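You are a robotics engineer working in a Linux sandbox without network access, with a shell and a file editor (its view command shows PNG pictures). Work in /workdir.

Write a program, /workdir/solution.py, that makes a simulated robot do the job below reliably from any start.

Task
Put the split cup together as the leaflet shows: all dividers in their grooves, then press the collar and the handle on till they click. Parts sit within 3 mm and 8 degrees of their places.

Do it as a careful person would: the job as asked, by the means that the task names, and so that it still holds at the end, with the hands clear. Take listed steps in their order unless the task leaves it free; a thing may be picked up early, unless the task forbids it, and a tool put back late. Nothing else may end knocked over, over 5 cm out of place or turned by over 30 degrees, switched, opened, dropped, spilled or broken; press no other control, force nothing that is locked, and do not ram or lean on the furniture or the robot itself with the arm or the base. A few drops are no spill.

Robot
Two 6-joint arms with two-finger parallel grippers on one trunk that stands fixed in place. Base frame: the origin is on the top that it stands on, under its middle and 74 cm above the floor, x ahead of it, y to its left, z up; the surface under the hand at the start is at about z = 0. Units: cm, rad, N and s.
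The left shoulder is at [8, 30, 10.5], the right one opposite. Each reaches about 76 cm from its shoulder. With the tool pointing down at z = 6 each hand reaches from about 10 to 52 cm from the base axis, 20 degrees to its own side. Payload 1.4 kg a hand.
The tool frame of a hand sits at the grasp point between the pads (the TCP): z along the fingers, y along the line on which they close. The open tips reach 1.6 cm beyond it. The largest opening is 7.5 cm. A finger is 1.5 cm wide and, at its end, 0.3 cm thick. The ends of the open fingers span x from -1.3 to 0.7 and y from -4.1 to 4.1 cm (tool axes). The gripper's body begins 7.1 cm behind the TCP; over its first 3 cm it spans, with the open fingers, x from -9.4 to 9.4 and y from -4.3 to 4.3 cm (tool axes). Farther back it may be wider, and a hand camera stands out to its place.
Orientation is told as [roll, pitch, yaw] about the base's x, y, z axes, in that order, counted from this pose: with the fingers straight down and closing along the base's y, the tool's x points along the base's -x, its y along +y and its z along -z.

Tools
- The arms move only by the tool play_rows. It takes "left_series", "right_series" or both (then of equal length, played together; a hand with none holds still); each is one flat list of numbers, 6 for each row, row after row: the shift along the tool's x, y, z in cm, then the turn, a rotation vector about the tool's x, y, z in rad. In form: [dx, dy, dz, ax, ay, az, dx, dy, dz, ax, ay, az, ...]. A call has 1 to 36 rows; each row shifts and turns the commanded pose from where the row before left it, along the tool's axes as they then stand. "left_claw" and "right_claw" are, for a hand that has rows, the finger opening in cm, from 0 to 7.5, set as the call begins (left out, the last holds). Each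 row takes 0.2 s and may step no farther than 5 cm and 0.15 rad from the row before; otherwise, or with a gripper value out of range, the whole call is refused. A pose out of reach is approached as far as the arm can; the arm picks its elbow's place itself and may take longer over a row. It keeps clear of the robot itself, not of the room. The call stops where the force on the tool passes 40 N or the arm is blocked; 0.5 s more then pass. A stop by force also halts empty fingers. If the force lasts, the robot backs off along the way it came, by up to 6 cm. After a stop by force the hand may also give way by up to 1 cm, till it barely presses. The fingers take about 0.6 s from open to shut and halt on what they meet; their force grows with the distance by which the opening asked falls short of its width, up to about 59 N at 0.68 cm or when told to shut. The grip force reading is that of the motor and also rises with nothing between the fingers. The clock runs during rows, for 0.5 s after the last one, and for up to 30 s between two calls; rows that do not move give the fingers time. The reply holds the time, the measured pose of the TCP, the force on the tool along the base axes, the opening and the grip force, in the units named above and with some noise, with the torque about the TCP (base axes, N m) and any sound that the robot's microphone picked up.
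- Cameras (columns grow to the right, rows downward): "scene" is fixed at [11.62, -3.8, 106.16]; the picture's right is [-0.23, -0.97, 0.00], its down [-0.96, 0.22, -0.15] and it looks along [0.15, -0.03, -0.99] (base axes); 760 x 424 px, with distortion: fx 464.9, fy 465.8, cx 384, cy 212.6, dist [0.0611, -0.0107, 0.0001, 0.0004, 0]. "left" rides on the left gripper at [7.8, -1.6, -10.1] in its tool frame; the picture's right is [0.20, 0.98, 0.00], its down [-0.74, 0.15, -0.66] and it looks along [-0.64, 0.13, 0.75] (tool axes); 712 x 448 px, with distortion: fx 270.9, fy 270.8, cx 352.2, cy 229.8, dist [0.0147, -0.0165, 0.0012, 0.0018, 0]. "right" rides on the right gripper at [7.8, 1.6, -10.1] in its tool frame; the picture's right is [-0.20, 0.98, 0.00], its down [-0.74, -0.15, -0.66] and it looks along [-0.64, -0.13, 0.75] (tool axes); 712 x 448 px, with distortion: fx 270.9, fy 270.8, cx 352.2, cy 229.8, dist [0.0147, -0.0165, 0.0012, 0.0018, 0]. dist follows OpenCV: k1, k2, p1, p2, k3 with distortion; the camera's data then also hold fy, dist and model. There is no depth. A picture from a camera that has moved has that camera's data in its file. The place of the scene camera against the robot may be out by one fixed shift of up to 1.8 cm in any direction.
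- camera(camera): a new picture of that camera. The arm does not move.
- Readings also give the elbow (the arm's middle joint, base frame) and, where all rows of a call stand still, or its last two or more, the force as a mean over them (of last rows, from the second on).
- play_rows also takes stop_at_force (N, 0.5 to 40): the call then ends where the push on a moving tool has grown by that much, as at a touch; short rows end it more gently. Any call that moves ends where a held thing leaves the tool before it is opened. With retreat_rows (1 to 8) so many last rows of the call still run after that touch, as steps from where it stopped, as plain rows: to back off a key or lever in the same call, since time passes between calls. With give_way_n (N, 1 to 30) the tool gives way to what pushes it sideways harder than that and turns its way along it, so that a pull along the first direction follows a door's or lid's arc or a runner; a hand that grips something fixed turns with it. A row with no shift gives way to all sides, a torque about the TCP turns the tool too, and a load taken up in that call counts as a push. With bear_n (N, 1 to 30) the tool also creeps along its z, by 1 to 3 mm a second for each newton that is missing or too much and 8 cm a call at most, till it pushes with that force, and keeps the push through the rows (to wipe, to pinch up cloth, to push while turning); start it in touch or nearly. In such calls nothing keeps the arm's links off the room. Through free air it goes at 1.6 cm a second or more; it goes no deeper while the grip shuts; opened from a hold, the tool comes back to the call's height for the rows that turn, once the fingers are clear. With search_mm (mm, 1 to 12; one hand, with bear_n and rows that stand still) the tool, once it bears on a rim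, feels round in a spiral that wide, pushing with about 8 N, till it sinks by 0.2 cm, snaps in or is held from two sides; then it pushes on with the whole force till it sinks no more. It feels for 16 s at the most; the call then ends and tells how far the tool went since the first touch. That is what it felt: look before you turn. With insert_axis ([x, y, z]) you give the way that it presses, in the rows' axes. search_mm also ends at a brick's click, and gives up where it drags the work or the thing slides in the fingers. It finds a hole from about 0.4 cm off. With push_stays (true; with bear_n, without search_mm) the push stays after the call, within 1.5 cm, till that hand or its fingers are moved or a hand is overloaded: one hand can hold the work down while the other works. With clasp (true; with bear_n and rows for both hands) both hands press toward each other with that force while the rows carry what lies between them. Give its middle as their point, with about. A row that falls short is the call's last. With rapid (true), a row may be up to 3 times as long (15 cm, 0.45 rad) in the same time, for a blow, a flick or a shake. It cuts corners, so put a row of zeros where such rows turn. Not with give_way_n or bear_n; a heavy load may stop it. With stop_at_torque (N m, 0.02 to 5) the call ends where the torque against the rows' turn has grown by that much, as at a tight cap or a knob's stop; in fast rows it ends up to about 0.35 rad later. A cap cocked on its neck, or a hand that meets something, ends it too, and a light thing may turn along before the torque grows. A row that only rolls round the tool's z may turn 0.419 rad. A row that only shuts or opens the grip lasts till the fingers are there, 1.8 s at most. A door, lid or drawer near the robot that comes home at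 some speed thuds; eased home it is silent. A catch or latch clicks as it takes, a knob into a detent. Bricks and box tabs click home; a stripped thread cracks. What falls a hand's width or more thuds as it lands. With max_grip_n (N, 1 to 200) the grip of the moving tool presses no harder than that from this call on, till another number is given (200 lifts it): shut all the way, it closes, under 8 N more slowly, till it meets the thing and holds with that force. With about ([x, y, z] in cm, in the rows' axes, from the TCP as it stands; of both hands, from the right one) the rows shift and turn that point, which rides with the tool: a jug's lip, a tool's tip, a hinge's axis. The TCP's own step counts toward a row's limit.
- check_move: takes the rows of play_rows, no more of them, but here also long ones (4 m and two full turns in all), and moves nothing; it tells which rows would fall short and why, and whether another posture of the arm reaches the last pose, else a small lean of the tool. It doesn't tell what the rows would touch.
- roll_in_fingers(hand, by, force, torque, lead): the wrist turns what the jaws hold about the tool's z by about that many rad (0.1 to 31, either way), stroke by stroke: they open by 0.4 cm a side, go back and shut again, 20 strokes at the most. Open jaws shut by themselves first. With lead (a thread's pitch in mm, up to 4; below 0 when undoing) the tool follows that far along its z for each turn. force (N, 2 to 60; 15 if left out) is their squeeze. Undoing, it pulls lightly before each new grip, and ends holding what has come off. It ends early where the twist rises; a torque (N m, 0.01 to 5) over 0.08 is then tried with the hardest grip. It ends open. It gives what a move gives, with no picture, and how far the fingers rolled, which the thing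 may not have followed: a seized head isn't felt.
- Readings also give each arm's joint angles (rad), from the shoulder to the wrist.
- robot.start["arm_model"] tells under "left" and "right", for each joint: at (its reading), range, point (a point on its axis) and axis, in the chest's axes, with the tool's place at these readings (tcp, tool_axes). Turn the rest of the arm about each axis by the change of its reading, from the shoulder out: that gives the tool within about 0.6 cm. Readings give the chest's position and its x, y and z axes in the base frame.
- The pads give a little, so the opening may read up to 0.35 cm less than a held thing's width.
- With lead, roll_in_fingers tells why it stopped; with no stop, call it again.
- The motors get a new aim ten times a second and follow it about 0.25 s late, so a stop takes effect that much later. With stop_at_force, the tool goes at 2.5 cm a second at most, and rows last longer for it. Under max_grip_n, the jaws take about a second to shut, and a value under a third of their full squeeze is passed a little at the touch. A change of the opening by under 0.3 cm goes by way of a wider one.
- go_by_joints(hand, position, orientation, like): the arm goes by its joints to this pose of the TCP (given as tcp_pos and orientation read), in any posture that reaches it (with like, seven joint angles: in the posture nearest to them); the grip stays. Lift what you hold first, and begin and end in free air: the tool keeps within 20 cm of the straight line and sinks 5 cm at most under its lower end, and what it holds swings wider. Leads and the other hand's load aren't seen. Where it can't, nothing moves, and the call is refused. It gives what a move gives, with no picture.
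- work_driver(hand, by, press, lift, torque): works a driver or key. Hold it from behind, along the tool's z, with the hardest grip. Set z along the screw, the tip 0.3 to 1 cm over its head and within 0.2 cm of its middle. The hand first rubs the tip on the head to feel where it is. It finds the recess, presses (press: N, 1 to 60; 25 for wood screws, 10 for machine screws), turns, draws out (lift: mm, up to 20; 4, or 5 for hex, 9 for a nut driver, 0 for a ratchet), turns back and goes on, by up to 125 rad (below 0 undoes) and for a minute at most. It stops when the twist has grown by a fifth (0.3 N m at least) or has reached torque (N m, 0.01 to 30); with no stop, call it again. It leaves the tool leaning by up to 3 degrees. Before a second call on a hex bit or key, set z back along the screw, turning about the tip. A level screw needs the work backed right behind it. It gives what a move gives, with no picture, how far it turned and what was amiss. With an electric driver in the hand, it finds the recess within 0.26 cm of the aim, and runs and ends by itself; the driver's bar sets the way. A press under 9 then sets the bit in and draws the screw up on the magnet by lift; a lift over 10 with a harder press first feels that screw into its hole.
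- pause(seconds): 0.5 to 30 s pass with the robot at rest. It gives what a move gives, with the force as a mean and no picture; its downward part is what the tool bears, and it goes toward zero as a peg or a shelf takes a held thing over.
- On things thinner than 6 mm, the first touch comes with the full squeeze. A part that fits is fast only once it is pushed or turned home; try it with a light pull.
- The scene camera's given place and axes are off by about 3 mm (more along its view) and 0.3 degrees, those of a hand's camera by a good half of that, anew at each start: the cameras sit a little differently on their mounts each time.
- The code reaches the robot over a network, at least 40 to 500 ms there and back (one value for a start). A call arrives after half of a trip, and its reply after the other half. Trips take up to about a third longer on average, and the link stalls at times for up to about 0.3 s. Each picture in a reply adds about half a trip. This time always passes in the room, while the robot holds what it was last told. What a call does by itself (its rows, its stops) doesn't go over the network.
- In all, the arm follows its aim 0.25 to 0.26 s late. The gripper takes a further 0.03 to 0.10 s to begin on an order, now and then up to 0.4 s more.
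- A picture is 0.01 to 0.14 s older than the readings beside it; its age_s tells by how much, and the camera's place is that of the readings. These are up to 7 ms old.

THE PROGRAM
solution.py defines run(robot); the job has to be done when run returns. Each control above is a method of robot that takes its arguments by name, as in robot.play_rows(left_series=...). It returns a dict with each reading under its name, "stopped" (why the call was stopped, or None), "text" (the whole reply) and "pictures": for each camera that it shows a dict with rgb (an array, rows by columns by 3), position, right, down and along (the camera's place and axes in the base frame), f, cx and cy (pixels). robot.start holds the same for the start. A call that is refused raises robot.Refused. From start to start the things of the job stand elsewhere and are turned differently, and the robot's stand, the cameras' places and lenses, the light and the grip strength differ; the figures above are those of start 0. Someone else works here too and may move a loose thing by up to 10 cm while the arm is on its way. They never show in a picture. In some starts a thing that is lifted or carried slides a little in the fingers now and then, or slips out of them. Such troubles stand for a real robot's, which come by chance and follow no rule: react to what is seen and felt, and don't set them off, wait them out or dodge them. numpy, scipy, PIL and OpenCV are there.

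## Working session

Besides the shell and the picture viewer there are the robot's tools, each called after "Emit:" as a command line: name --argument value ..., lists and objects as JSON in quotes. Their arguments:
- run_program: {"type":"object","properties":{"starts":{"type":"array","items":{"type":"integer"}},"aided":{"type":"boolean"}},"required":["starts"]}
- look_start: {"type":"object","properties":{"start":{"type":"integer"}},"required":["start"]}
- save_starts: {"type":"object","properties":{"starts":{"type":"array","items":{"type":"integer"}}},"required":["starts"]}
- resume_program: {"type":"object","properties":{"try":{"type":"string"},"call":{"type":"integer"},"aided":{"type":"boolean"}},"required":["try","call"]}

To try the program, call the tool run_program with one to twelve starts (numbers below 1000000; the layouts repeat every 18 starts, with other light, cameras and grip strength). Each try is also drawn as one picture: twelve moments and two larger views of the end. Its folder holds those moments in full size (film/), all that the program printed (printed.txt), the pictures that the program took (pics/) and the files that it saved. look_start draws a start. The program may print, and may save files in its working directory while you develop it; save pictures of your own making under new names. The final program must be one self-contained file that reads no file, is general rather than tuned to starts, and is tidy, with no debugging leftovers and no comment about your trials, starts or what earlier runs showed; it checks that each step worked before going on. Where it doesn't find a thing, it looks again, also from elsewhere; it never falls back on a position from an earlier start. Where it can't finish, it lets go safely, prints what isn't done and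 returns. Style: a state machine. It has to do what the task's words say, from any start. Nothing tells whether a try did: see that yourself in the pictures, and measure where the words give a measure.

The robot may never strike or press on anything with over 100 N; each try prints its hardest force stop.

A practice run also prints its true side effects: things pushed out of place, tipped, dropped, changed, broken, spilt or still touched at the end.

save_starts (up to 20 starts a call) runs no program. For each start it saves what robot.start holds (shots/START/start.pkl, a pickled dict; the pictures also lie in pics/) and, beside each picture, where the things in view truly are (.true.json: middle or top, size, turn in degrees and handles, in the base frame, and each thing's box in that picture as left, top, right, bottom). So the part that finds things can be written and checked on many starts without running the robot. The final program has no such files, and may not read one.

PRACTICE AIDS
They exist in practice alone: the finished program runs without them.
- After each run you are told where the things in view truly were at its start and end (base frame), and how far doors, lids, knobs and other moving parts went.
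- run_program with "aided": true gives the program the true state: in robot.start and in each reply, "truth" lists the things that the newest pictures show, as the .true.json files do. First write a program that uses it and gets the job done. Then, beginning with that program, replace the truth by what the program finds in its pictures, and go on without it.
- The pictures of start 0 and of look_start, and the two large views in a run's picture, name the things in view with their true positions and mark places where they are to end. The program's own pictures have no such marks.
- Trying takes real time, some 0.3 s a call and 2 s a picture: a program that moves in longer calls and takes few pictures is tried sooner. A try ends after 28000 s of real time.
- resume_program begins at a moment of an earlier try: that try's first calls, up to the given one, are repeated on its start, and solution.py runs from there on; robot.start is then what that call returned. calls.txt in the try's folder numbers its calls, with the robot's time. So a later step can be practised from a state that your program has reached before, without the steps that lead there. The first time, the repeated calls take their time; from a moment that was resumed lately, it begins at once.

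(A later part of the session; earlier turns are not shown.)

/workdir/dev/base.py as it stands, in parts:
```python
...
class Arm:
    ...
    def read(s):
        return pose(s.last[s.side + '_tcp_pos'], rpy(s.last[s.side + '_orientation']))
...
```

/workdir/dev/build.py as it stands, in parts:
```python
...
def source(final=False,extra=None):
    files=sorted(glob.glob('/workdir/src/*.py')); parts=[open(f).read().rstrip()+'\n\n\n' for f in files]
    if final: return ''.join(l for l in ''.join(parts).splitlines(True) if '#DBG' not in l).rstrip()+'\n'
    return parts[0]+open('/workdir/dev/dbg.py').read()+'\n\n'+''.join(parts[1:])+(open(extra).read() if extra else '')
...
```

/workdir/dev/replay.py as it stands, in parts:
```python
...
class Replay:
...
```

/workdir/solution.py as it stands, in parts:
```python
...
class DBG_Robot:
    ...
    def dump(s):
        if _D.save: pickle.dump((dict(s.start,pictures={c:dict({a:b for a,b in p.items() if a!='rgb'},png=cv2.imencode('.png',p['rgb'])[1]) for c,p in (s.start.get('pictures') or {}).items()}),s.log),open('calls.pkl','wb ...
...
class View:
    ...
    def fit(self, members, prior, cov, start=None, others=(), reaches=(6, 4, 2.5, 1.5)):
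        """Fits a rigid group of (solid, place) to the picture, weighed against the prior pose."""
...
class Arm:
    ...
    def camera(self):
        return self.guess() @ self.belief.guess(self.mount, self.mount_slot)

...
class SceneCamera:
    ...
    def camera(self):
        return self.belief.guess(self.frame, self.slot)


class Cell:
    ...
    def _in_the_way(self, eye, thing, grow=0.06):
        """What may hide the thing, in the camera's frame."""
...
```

View /tmp/a.png

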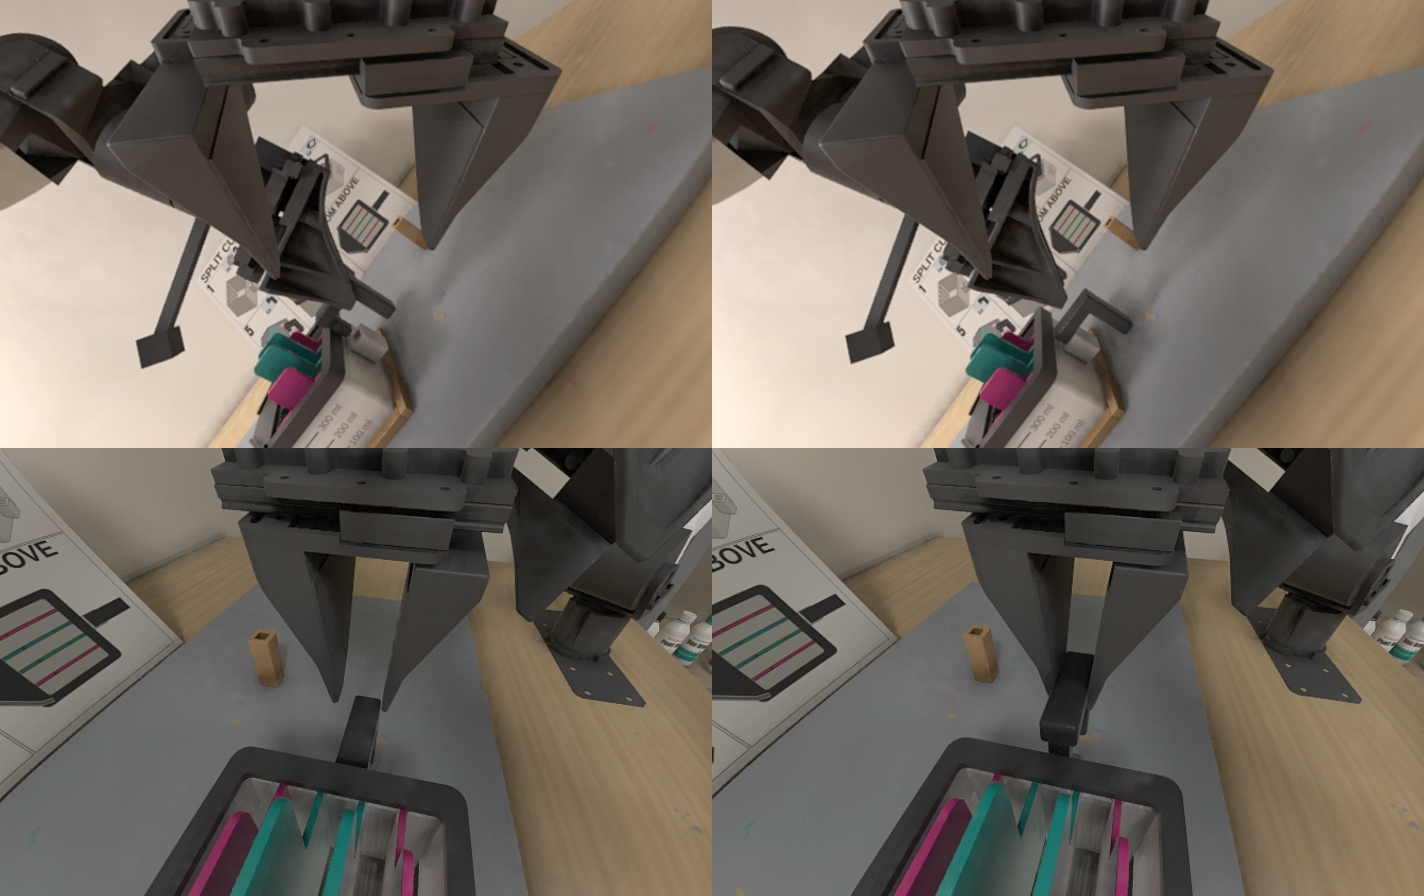

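```bash
cd /workdir; for s in 7 6; do dev/lg 007_start$s 160 260 all | grep "search\|:collar\|:handle" | cut -c1-100| head -22; done; python3 - <<'E'
import glob,cv2,numpy as np,re
def pick(run,calls):
    L=[l for l in open(f'/workdir/runs/{run}/log.txt') if ('merit' in l or ('search' in l and 'None' not in l))]
    F=sorted(glob.glob(f'/workdir/runs/{run}/fits/*.jpg')); out=[]
    for c in calls:
        l=[x for x in L if x.startswith(f'[{c} ')]; f=[x for x in F if int(x.split('/')[-1][:4])==c]
        if len(l)==len(f): out+=[b for a,b in zip(l,f) if 'collar' in a][:1]
    return out
fs=pick('007_start7',range(165,229))+pick('007_start2',[200,206,218,238,239,240,264,265])
print(len(fs)); fs=fs[1:5]+fs[7:9]+fs[10:14]+fs[-10:]
ims=[cv2.imread(f) for f in fs][:20]
while len(ims)%5: ims.append(ims[0]*0)
cv2.imwrite('/tmp/a.png',np.vstack([np.hstack(ims[j:j+5]) for j in range(0,len(ims),5)]))
E
```

```text
[168] search scene:collar .55 (([43.76, -18.48, 2.7]), -177, ([., ., 1.]))
[170] search right:collar .49 (([43.41, -18.85, 2.7]), -179, ([., ., 1.]))
[172] search right:collar .33 (([43.45, -18.88, 2.7]), -179, ([., ., 1.]))
[174] search right:collar .70 (([43.46, -18.92, 2.7]), -179, ([., ., 1.]))
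[177] search left:collar .50 (([43.4 , -18.52, 2.7]), 180, ([., ., 1.]))
[180] search right:collar .56 (([43.46, -18.89, 2.7]), -179, ([., ., 1.]))
[183] search left:collar .19 (([41.8 , -16.85, 2.7]), 179, ([., ., 1.]))
[186] search right:collar .21 (([22.34, -40.01, 2.64]), 88, ([-.03, . , -1.]))
[188] search scene:collar .55 (([42.08, -20.48, 2.64]), 91, ([-.03, . , -1.]))
[190] search right:collar .61 (([43.45, -18.95, 2.7]), -179, ([., ., 1.]))
[190] r:collar merit .63 n 367 mis 1 [.01 -.01 -.03] [-.4 -.7 -.] 
[192] search scene:handle .66 (([39.84, 1.21, 2.6]), 144, ([., 1., .]))
[194] search left:handle .61 (([39.99, .88, 2.6]), 144, ([., 1., .]))
[194] l:handle merit .66 n 129 mis 1 [. -.11 -.] [.3 . .6] 
[197] r:collar merit .59 n 341 mis 0 [.05 -.07 -.18] [-.1 -.1 .] 
[200] r:collar merit .63 n 294 mis 1 [.04 .03 -.03] [.1 .2 -.] 
[207] r:collar merit .58 n 336 mis 1 [-.11 -.02 -.08] [-.2 1.3 -.2] 
[210] r:collar merit .52 n 341 mis 1 [.01 -.01 .04] [-.3 -. .2] 
[211] l:collar merit .35 n 305 mis 1 [-. .03 -.03] [-.2 .1 .1] REJ
[213] r:collar merit .54 n 332 mis 0 [. . .02] [-.1 . .1] 
[214] l:collar merit .39 n 305 mis 1 [-.01 .02 -.03] [. .1 .] REJ
[217] r:collar merit .53 n 328 mis 0 [. -. .02] [-.1 . -.] 
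[187] search scene:collar .71 (([40.62, -31.51, 2.7]), 29, ([., ., 1.]))
[189] search right:collar .62 (([41.19, -31.09, 2.7]), 30, ([., ., 1.]))
[189] r:collar merit .68 n 326 mis 2 [.01 . -.23] [-. -.6 .] 
[191] search scene:handle .59 (([29.74, 46.55, .8]), -83, ([., 1., .]))
[193] search left:handle .48 (([42.78, 44.56, 2.48]), 3, ([-1., ., .]))
[196] search right:handle .40 (([38.51, -6.98, 4.53]), -65, ([., ., -1.]))
[198] search right:handle .40 (([46.06, -30.39, 3.62]), 144, ([.51, . , .86]))
[201] search left:handle .67 (([40.94, -6.15, 2.6]), -64, ([., 1., .]))
[204] search right:handle .48 (([41.04, -6.28, 2.6]), -64, ([., 1., .]))
[206] search right:handle .55 (([30.5 , 46.88, .8]), 23, ([., 1., .]))
[209] search left:handle .45 (([40.77, -6.17, 2.6]), -67, ([., 1., .]))
[212] search right:handle .44 (([9.25, -31.14, 2.73]), 89, ([., ., -1.]))
[215] search left:handle .52 (([8.14, -33.45, 1.82]), 75, ([.51, . , .86]))
[218] r:collar merit .59 n 276 mis 1 [-.19 .08 .02] [.1 .5 -.2] 
[223] r:collar merit .59 n 293 mis 1 [-.08 -.1 -.02] [-.1 .3 -.2] 
[230] r:collar merit .57 n 294 mis 5 [.04 .15 -.28] [-.7 .3 -.2] 
[232] r:collar merit .56 n 338 mis 1 [-.01 .01 .01] [.1 -.2 .1] 
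[238] r:collar merit .76 n 330 mis 0 [-.15 -.14 -.04] [-.1 .7 -.1] 
[240] r:collar merit .65 n 351 mis 1 [-.24 .05 -.05] [.2 .3 .1] 
[243] r:collar merit .71 n 306 mis 0 [.02 .02 -.03] [.2 .1 -.1] 
[250] r:collar merit .61 n 357 mis 2 [.07 -.11 -.01] [-.9 -.1 .4] 
[253] r:collar merit .60 n 343 mis 1 [. -.01 .01] [-.2 -. .1] 
32
```

View /tmp/a.png

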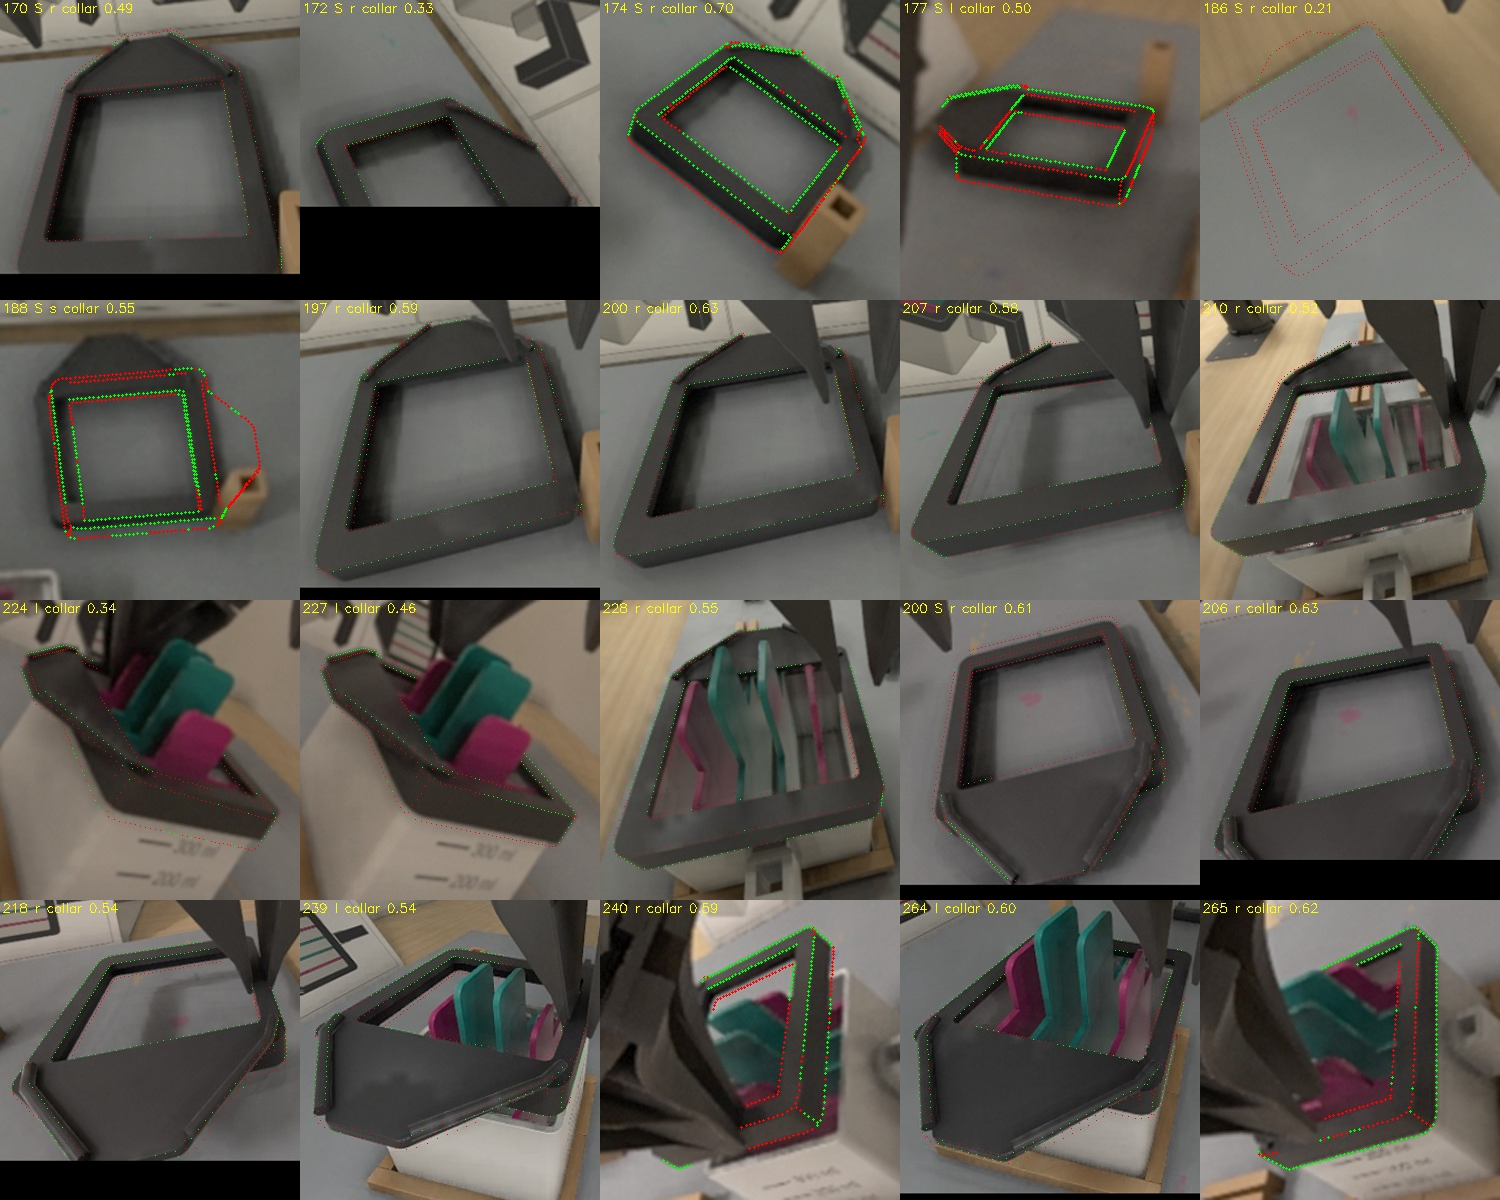

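```bash
cd /workdir/dev; cat fitlib.py; sed -n 1,49p m0.py | cut -c1-220; cat >> replay.py <<'E'
def from_snap(d,call,state='',stop=10**9,current=False,verbose=False,hook=None,run=True):
    import glob
    d=os.path.abspath(d); G={'__name__':'builtins'}; exec(compile(source() if current else open(d+'/solution.py').read(),'sol','exec'),G)
    os.makedirs('/tmp/w',exist_ok=True); os.chdir('/tmp/w'); os.system('rm -rf fits log.txt'); G['_D'].save=False; G['_D'].verbose=verbose
    if hook: hook(G)
    R=Replay(d,stop); f=sorted(glob.glob(f'{d}/snaps/{call:04d}_{state}*.pkl'))[-1]
    first=int(open(d+'/log.txt').readline()[1:].split()[0]); R.i=call-first; R.stop=stop-first
    job,st=G['DBG_restore'](G['DBG_Robot'](R),open(f,'rb').read())
    if current:
        for a in job.cell.arms:
            if not hasattr(a,'mean_mount'): a.mean_mount=a.mount; a.pictures=0
    if run:
        try: job.run(st)
        except End as e: print('replay:',e)
    G['_D'].verbose=True
    return G,job
E
cat > collect.py <<'E'
import sys; sys.path.insert(0,'/workdir/dev'); from replay import *
out=[]
run,a,b=sys.argv[1],int(sys.argv[2]),int(sys.argv[3])
def hook(G):
    def f(cell,eye,view,thing,guess,fit,need):
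        if thing.name in('collar','handle') and fit.merit>0.3:
            oth=[(s.corners,[s.planes],T,g) for s,T,g in []]
            cam=G['inv'](eye.camera().pose)
            out.append(dict(run=run,n=G['_D'].n,eye=eye.name,name=thing.name,pose=fit.pose,merit=fit.merit,pic={k:v for k,v in list(G['_D'].last['pictures'].values())[0].items() if k!='png'},
                others=[(s.__dict__,T,g) for s,T,g in cell._in_the_way(eye,thing)+view.blockers],cup=cam@cell.cup.pose,parent=thing.parent.name,things={p.name:cam@p.pose for p in cell.parts if p.known}))
    G['DBG_fit']=f; G['DBG_search']=lambda *a:None
from_snap('/workdir/runs/'+run,a,stop=b,hook=hook)
pickle.dump(out,open(f'/tmp/col_{run}.pkl','wb')); print(run,[(o['n'],o['eye'][0],o['name'][0]) for o in out])
E
(python3 collect.py 007_start7 194 333; python3 collect.py 007_start6 215 362) & python3 collect.py 007_start2 204 377; wait; ls ../runs/007_start6/snaps | tail -32 | tr '\n' ' '
```

```text
import pickle
for f in ['a_math','b_solid','d_view']: exec(open(f'/workdir/src/{f}.py').read())
np.set_printoptions(precision=3, suppress=True, linewidth=170)
def overlay(v,items,box=None,z=3,gain=1.3):
    pts=[]
    for mem,T,oth in items:
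        for s,_,i,px,ac in v.group_edges(mem,T,oth):
            off,st=v.measure(s.shade,px,ac,2); pts.append(np.c_[px,ac,off,st])
    pts=np.vstack(pts)
    c=((pts[:,:2].min(0)+pts[:,:2].max(0))/2).astype(int); w,h=box
    im=cv2.copyMakeBorder(v.rgb[:,:,::-1],400,400,400,400,0)[c[1]+400-h//2:c[1]+400+h//2,c[0]+400-w//2:c[0]+400+w//2]
    im=np.clip(cv2.resize(im,None,fx=z,fy=z,interpolation=cv2.INTER_CUBIC)*gain,0,255).astype(np.uint8)
    for x,y,a,b,off,st in pts:
        p=(int((x-c[0]+w//2+.5)*z),int((y-c[1]+h//2+.5)*z))
        cv2.circle(im,p,1,(0,255,0) if st>0.02 and abs(off)<0.8 else (0,0,255),-1)
    return im[::-1,::-1]
def tile(a,cols,out):
    a=list(a)
    while len(a)%cols:a.append(a[0]*0)
    cv2.imwrite(out,np.vstack([np.hstack(a[j:j+cols]) for j in range(0,len(a),cols)]))

from scipy.optimize import least_squares
def calibrate(build,params,free,views,poses,shade,creases,extra=[],reaches=(4,3,2.5,2,1.5),sig=0.3):
    """joint fit of the model's parameters and the poses"""
    params=dict(params);p0=dict(params)
    for reach in reaches:
        S=Solid(build(**params),shade,creases); data=[]
        for v,T in zip(views,poses):
            i,px,ac=v.edges(S,T,[(s,T@p,0) for s,p in extra]); off,st=v.measure(shade,px,ac,reach)
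            k=st>0.02; data.append((S.rows[i[k]],(px+ac*off[:,None])[k],ac[k],np.sqrt(np.clip((st[k]-.012)/.06,0,1))))
        def res(x):
            p=dict(params); p.update({k:params[k]+x[j] for j,k in enumerate(free)}); V=np.vstack(build(**p)); out=[np.array([(p[k]-p0[k])/sig*.5 for k in free])]
            for j,(v,T,(r,tg,ac,w)) in enumerate(zip(views,poses,data)):
                P=V[r[:,0].astype(int)]*(1-r[:,2:3])+V[r[:,1].astype(int)]*r[:,2:3]
                out.append(w*np.sum((v.project(apply(nudge(T,x[len(free)+6*j:][:6]),P))-tg)*ac,1))
            return np.concatenate(out)
        r=least_squares(res,np.zeros(len(free)+6*len(views)),loss='cauchy',f_scale=0.3*reach,max_nfev=12,diff_step=None)
        params.update({k:params[k]+r.x[j] for j,k in enumerate(free)})
        poses=[nudge(T,r.x[len(free)+6*j:][:6]) for j,T in enumerate(poses)]
        print(reach,round(np.median(np.abs(r.fun)),3),{k:round(float(params[k]),3) for k in free})
    return params,poses
def defaults(f):
    import inspect
    return {k:v.default for k,v in inspect.signature(f).parameters.items() if v.default is not inspect._empty}
def cup_pieces(L=4.3,W=4.5,t=0.3,H=7.0,r=0.45,pitch=1.6,g=0.4,depth=0.3,top=6.4,ch=0.15,floor=0.3,lx0=4.7,lx1=6.4,lw=0.85,lz0=3.0,lz1=5.3,hw=0.5,hx=5.55):
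    k=0.293*r
    end=prism([(L-t,-W+t),(L-k,-W+k),(L,-W+r),(L,W-r),(L-k,W-k),(L-t,W-t)],2,0,H)
    side=prism([(-L+t,W-t),(-L+k,W-k),(-L+r,W),(L-r,W),(L-k,W-k),(L-t,W-t)],2,0,H)
    P=[end,mirrored(end,0),side,mirrored(side,1),box(-L+t,L-t,-W+t,W-t,0,floor)]
    for i in range(-2,3):
        a,b=(i-.5)*pitch+g/2,(i+.5)*pitch-g/2
        rib=prism([(a,floor),(b,floor),(b,top-2*ch),(b-ch,top),(a+ch,top),(a,top-2*ch)],0,L-t-depth,L-t)
        P+=[rib,mirrored(rib,0)]
    P+=[box(L,hx-hw,-lw,lw,lz0,lz1),box(hx+hw,lx1,-lw,lw,lz0,lz1),box(hx-hw,hx+hw,hw,lw,lz0,lz1),box(hx-hw,hx+hw,-lw,-hw,lz0,lz1)]
    return P
def div_pieces(H,w=3.95,t=0.15,body=6.6,tw=1.6,c=0.2):
    return [prism([(-w+c,0),(w-c,0),(w,c),(w,body-.1),(w-.1,body),(-w+.1,body),(-w,body-.1),(-w,c)],1,-t,t),prism([(-tw,body),(tw,body),(tw,H-.3),(tw-.3,H),(-tw+.3,H),(-tw,H-.3)],1,-t,t)]
def finger_pieces():
    tip=np.vstack([box(-0.4,0.9,0,0.25,1.5,1.6),box(-3.3,0.9,0,0.75,-1.4,-1.3)])
    mid=np.vstack([box(-3.3,0.9,0,0.75,-1.4,-1.3),box(-6.8,0.9,0,2.3,-5.1,-5.0)])
    root=np.vstack([box(-6.8,0.9,0,2.3,-5.1,-5.0),box(-9.4,0.9,0,2.3,-7.1,-6.9)])
    return [tip,mid,root]
FING=Solid(finger_pieces()); FING2=Solid([mirrored(p,1) for p in finger_pieces()]); PALM=Solid([box(-9.4,1.2,-5,5,-10,-6.2)])
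def mkview(l):
    v=View(l[1]); v.tool=inv(v.frame)@l[3]; o=l[4]/2
    v.blockers=[(FING,v.tool@pose([0,o,0]),0.3),(FING2,v.tool@pose([0,-o,0]),0.3),(PALM,v.tool,0.1)]
    return v
def nest_pieces(a=4.4,b=4.6,w=0.8,h=0.8):
    return [box(a,a+w,-b-w,b+w,0,h),box(-a-w,-a,-b-w,b+w,0,h),box(-a,a,b,b+w,0,h),box(-a,a,-b-w,-b,0,h)]
I=np.eye(4)
def collar_pieces(a=4.65,b=4.85,r=0.6,hs=1.0,h=1.4,xi=3.6,xs=3.4,yi=4.0,tip=7.35,tw=1.3,sp=4.3,lip=0.3,top=1.8,hp=1.1,t=0.3,lx=4.3,ly=4.4):
    k=0.293*r
    end=prism([(a-t,-b+t),(a-k,-b+k),(a,-b+r),(a,b-r),(a-k,b-k),(a-t,b-t)],2,0,h)
    side=prism([(-a+t,b-t),(-a+k,b-k),(-a+r,b),(a-r,b),(a-k,b-k),(a-t,b-t)],2,0,h)
    P=[end,mirrored(end,0),side,mirrored(side,1)]
    fl=box(-a+t,a-t,yi,b-t,hs,h)
    P+=[fl,mirrored(fl,1),box(xi,a-t,-yi,yi,hs,h),box(-a+t,-xs,-yi,yi,hs,h)]
    P+=[prism([(-a+.1,sp),(-tip,tw),(-tip,-tw),(-a+.1,-sp)],2,hp,h)]
    l1=prism([(-tip,tw),(-lx,ly),(-lx+lip*.7,ly-lip*.7),(-tip+lip*.7,tw-lip*.7)],2,h,top)
    l2=prism([(-lx,ly),(-xs,b-.1),(-xs,b-.1-lip),(-lx+lip*.7,ly-lip*.7)],2,h,top)
    return P+[l1,l2,mirrored(l1,1),mirrored(l2,1)]
def handle_pieces(x0=0.55,x1=4.4,xb=3.1,w=0.8,h=1.2,low=4.3,p=0.45,pl=2.3,pc=0.12,c=0.12,wb=0.8):
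    arm=box(-x0,x1,-w,w,0,h)
    bar=prism([(xb+c,-wb),(x1-c,-wb),(x1,-wb+c),(x1,wb-c),(x1-c,wb),(xb+c,wb),(xb,wb-c),(xb,-wb+c)],2,-low,0)
    peg=np.vstack([box(-p,p,-p,p,-pl+2*pc,0),box(-p+pc,p-pc,-p+pc,p-pc,-pl,-pl)[::2]])
    return [arm,bar,peg]
def coarse(v,mem,T0,cov,reach=25):
    c=[]
    for a in (-.05,0,.05):
      for s in (.95,1,1.05):
        T=pose(R=rot(unit(T0[:3,3])*a))@T0; T[:3,3]*=s
        c.append(v.slide(mem,T,reach))
    return max([v.fit(mem,T0,cov,T,reaches=(6,4,4,2.5,2.5,1.5)) for sc,T in sorted(c,key=lambda x:-x[0])[:4]],key=lambda f:f.share)
pick: the left hand was stopped
replay: diverged at 242: camera ['camera'] vs play_rows ['left_series']
007_start2 [(206, 'r', 'c'), (211, 'r', 'c'), (218, 'r', 'c'), (220, 'r', 'c'), (225, 'r', 'c'), (228, 'l', 'c'), (233, 'l', 'c'), (236, 'l', 'c'), (239, 'l', 'c'), (240, 'r', 'c')]
check: the handle does not sit right
replay: end
007_start7 [(197, 'r', 'c'), (200, 'r', 'c'), (207, 'r', 'c'), (210, 'r', 'c'), (211, 'l', 'c'), (213, 'r', 'c'), (214, 'l', 'c'), (217, 'r', 'c'), (218, 'l', 'c'), (220, 'r', 'c'), (221, 'l', 'c'), (223, 'r', 'c'), (224, 'l', 'c'), (227, 'l', 'c'), (228, 'r', 'c'), (231, 'r', 'c'), (234, 'r', 'c'), (244, 'r', 'c'), (246, 'r', 'c'), (248, 'r', 'c'), (258, 'r', 'c'), (260, 'r', 'c'), (264, 'r', 'c'), (275, 'r', 'c'), (278, 'l', 'h'), (281, 'l', 'h'), (287, 'l', 'h'), (289, 'l', 'h'), (291, 'r', 'h'), (296, 'r', 'h'), (300, 'r', 'h'), (308, 'r', 'h'), (312, 'r', 'h'), (313, 'l', 'h'), (316, 'r', 'h'), (317, 'l', 'h'), (321, 'r', 'h'), (322, 'l', 'h'), (324, 'r', 'h'), (325, 'l', 'h'), (328, 'r', 'h'), (332, 'l', 'h'), (333, 'r', 'h')]
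make_plan: no grip takes the handle to its seat
make_plan: no grip takes the handle to its seat
make_plan: no grip takes the handle to its seat
make_plan: no grip takes the handle to its seat
Not done: handle
007_start6 [(218, 'r', 'c'), (223, 'r', 'c'), (230, 'r', 'c'), (232, 'r', 'c'), (238, 'r', 'c'), (240, 'r', 'c'), (243, 'r', 'c'), (250, 'r', 'c'), (253, 'r', 'c'), (254, 'l', 'c'), (258, 'r', 'c'), (259, 'l', 'c'), (261, 'r', 'c'), (262, 'l', 'c'), (267, 'r', 'c'), (268, 'l', 'c'), (273, 'r', 'c'), (274, 'l', 'c'), (276, 'r', 'c'), (277, 'l', 'c'), (279, 'r', 'c'), (280, 'l', 'c'), (283, 'l', 'c'), (284, 'r', 'c'), (287, 'r', 'c'), (289, 'r', 'c'), (299, 'r', 'c'), (301, 'r', 'c'), (303, 'r', 'c'), (314, 'r', 'c'), (316, 'r', 'c'), (318, 'r', 'c'), (328, 'r', 'c'), (358, 'l', 'h')]
0171_engage.pkl 0174_lower.pkl 0182_check.pkl 0184_choose.pkl 0184_find.pkl 0215_make_plan.pkl 0215_pick.pkl 0230_set_down.pkl 0238_make_plan.pkl 0238_pick.pkl 0250_bring.pkl 0254_align.pkl 0274_engage.pkl 0277_lower.pkl 0282_check.pkl 0284_press.pkl 0297_check.pkl 0299_press.pkl 0312_check.pkl 0314_press.pkl 0326_check.pkl 0328_choose.pkl 0328_find.pkl 0358_make_plan.pkl 0358_recover.pkl 0359_make_plan.pkl 0359_recover.pkl 0360_make_plan.pkl 0360_recover.pkl 0361_finish.pkl 0361_make_plan.pkl 0362_report.pkl 
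```

```bash
cd /workdir; wc -l src/*.py; ls dev runs; cat src/a_math.py src/b_solid.py
```

```text
   92 src/a_math.py
  115 src/b_solid.py
  163 src/c_kit.py
  203 src/d_view.py
  320 src/e_arm.py
  289 src/f_cell.py
  161 src/g_plan.py
  441 src/h_job.py
 1784 total
dev:
base.py
build.py
cams.pkl
collect.py
crop.py
cupfits.pkl
dbg.py
f1.py
f2.py
f3.py
f4.py
fitlib.py
fits.py
g1.py
grid.py
jl.py
jm.py
k0.py
k1.py
lg
m0.py
mont.py
replay.py
resume.py
t1.py
t2.py
t3.py
x1.py

runs:
002_start0
003_start8
004_start0
004_start14
004_start2
004_start4
004_start6
004_start9
005_start0
006_start2
006_start6
007_start11
007_start15
007_start17
007_start2
007_start6
007_start7
008_start17
009_start17
"""Assembles the split cup: dividers into their grooves, then the collar, then the handle.

The arms' readings are off by some degrees, so every fine move is steered by the hand cameras:
solid models of the parts are fitted to the edges in the pictures. Lengths are in cm, angles in rad.
"""
from dataclasses import dataclass, field

import cv2
import numpy as np
from numpy import pi, radians
from numpy.linalg import inv, norm
from scipy.spatial import ConvexHull


# ---------------------------------------------------------------- rigid motions

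def rot(vector):
    return cv2.Rodrigues(np.array(vector, float))[0]


def rx(angle):
    return rot([angle, 0, 0])


def ry(angle):
    return rot([0, angle, 0])


def rz(angle):
    return rot([0, 0, angle])


def rotvec(R):
    skew = np.array([R[2, 1] - R[1, 2], R[0, 2] - R[2, 0], R[1, 0] - R[0, 1]]) / 2
    sine, cosine = norm(skew), (np.trace(R) - 1) / 2
    if sine < 1e-6:
        return skew if cosine > 0 else cv2.Rodrigues(np.array(R))[0].ravel()
    return skew / sine * np.arctan2(sine, cosine)


def pose(p=(0, 0, 0), R=np.eye(3)):
    T = np.eye(4)
    T[:3, :3], T[:3, 3] = R, p
    return T


def apply(T, points):
    return np.asarray(points, float) @ T[:3, :3].T + T[:3, 3]


def shifted(T, by):
    return pose(T[:3, 3] + by, T[:3, :3])


def nudge(T, twist):
    """T moved by a shift and a turn along its own axes."""
    return T @ pose(twist[:3], rot(twist[3:]))


def twist_between(A, B):
    D = inv(A) @ B
    return np.r_[D[:3, 3], rotvec(D[:3, :3])]


def blend(A, B, share):
    return nudge(A, twist_between(A, B) * share)


def adjoint(T):
    R, (x, y, z) = T[:3, :3], T[:3, 3]
    return np.block([[R, np.array([[0, -z, y], [z, 0, -x], [-y, x, 0]]) @ R], [np.zeros((3, 3)), R]])


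def spread(shift, turn):
    """Covariance of a pose from the standard deviations along and about its axes."""
    return np.diag(np.r_[np.broadcast_to(shift, 3), np.broadcast_to(turn, 3)] ** 2)


def carry_spread(cov, source, target):
    """The covariance of the frame `source`, told in the frame `target` that is fixed to it."""
    A = adjoint(inv(target) @ source)
    return A @ cov @ A.T


def yaw_of(T):
    return np.arctan2(T[1, 0], T[0, 0])


def unit(v):
    return v / (norm(v, axis=-1, keepdims=True) + 1e-12)


# ---------------------------------------------------------------- solids

def box(x0, x1, y0, y1, z0, z1):
    return np.array([[x, y, z] for x in (x0, x1) for y in (y0, y1) for z in (z0, z1)], float)


def prism(outline, axis, low, high):
    """A convex outline in the two other axes, drawn out along `axis`."""
    return np.vstack([np.insert(np.array(outline, float), axis, level, axis=1) for level in (low, high)])


def mirrored(piece, axis):
    return piece * np.where(np.arange(3) == axis, -1, 1)


class Solid:
    """A union of convex pieces, with points along its edges.

    `shade` names the picture channel in which the solid stands out from what lies behind it.
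    With `creases`, edges between a well lit face and a shaded one count too.
    """

    def __init__(self, pieces, shade=None, creases=False, step=0.25):
        self.shade = shade
        self.corners = np.vstack(pieces)
        self.low, self.high = self.corners.min(0), self.corners.max(0)
        self.middle = (self.low + self.high) / 2
        self.radius = norm(self.corners - self.middle, axis=1).max()
        hulls = [ConvexHull(piece) for piece in pieces]
        faces = [np.unique(hull.equations.round(6) + 0.0, axis=0) for hull in hulls]
        most = max(map(len, faces))
        self.planes = np.array([np.vstack([f] + [f[:1]] * (most - len(f))) for f in faces])
        self._sample_edges(hulls, step)
        self.probes = np.vstack([self.corners, self.points])
        self.probes = self.probes[np.unique((self.probes / 0.5).round(), axis=0, return_index=True)[1]]
        self.probes = np.unique(np.vstack([self.probes, self.corners]), axis=0)
        self.lighter = self._light(0) - self._light(1) if creases else np.zeros(len(self.points))

    def _sample_edges(self, hulls, step):
        rows, first = [], 0
        for hull in hulls:
            for a, neighbours in enumerate(hull.neighbors):
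                for b in neighbours[neighbours > a]:
                    na, nb = hull.equations[a, :3], hull.equations[b, :3]
                    if na @ nb < 0.999:
                        i, j = np.intersect1d(hull.simplices[a], hull.simplices[b])
                        count = max(1, round(norm(hull.points[i] - hull.points[j]) / step))
                        rows += [(first + i, first + j, (k + 0.5) / count, *na, *nb) for k in range(count)]
            first += len(hull.points)
        rows = np.array(rows)
        start, end = self.corners[rows[:, 0].astype(int)], self.corners[rows[:, 1].astype(int)]
        points, na, nb = start + (end - start) * rows[:, 2:3], rows[:, 3:6], rows[:, 6:9]
        cosine = np.sum(na * nb, axis=1, keepdims=True)
        free = ((self.distance(points + 0.02 * unit(nb - cosine * na) - 0.002 * na) > 0)
                & (self.distance(points + 0.02 * unit(na - cosine * nb) - 0.002 * nb) > 0))
        self.points, self.tangents = points[free], unit(end - start)[free]
        self.normals = np.stack([na, nb], axis=1)[free]
        self.rows = rows[free]

    def _light(self, face):
        """The share of the sky's light that falls on one of the two faces beside each edge point."""
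        mine, other = self.normals[:, face], self.normals[:, 1 - face]
        spots = self.points + 0.01 * mine - 0.12 * unit(other - mine * np.sum(mine * other, axis=1)[:, None])
        sky = [rz(k * pi / 6) @ ry(slant) @ [0, 0, 1] for k in range(12) for slant in (0.4, 0.9, 1.3)]
        return sum(np.clip(mine @ d, 0, 1) * ~self.hides(200 * d, spots) for d in sky) / sum(d[2] for d in sky)

    def distance(self, points):
        """A lower bound of each point's distance to the solid; negative inside."""
        levels = points @ self.planes[..., :3].reshape(-1, 3).T + self.planes[..., 3].ravel()
        return levels.reshape(len(points), *self.planes.shape[:2]).max(2).min(1)

    def hides(self, eye, points, grow=0.0):
        """Which of the points the solid hides from the eye (all in the solid's frame)."""
        rays = points - eye
        nearest = np.clip(rays @ (self.middle - eye) / np.sum(rays ** 2, axis=1), 0, 1)
        close = norm(eye + rays * nearest[:, None] - self.middle, axis=1) < self.radius + grow + 0.1
        hidden = np.zeros(len(points), bool)
        if close.any():
            level = self.planes[..., :3] @ eye + self.planes[..., 3] - grow
            rate = (rays[close] @ self.planes[..., :3].reshape(-1, 3).T).reshape(-1, *level.shape)
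            at = -level / np.where(np.abs(rate) < 1e-9, 1e-9, rate)
            enter = np.where(rate <= -1e-9, at, 0).max(2)
            leave = np.where(rate > -1e-9, at, 1).min(2)
            hidden[close] = (np.minimum(leave, 1) - enter > 1e-4).any(1)
        return hidden


def gap(bodies, others, enough=3.0):
    """The least distance between two lists of (solid, pose), or `enough` if it is more."""
    least = enough
    for a, A in bodies:
        for b, B in others:
            if norm(apply(A, a.middle) - apply(B, b.middle)) - a.radius - b.radius < least:
                for probe, solid, T in ((a, b, inv(B) @ A), (b, a, inv(A) @ B)):
                    points = apply(T, probe.probes)
                    points = points[np.all((points > solid.low - least) & (points < solid.high + least), axis=1)]
                    if len(points):
                        least = min(least, solid.distance(points).min())
                        if least < 0:
                            return least
    return least




def clear_of(points, others, margin):
    """Which rows of a table of points keep the margin from all the (solid, pose)."""
    clear = np.ones(len(points), bool)
    for solid, T in others:
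        local = apply(inv(T), points)
        near = np.all((local > solid.low - margin) & (local < solid.high + margin), axis=2) & clear[:, None]
        if near.any():
            near[near] = solid.distance(local[near]) < margin
            clear &= ~near.any(1)
    return clear
```

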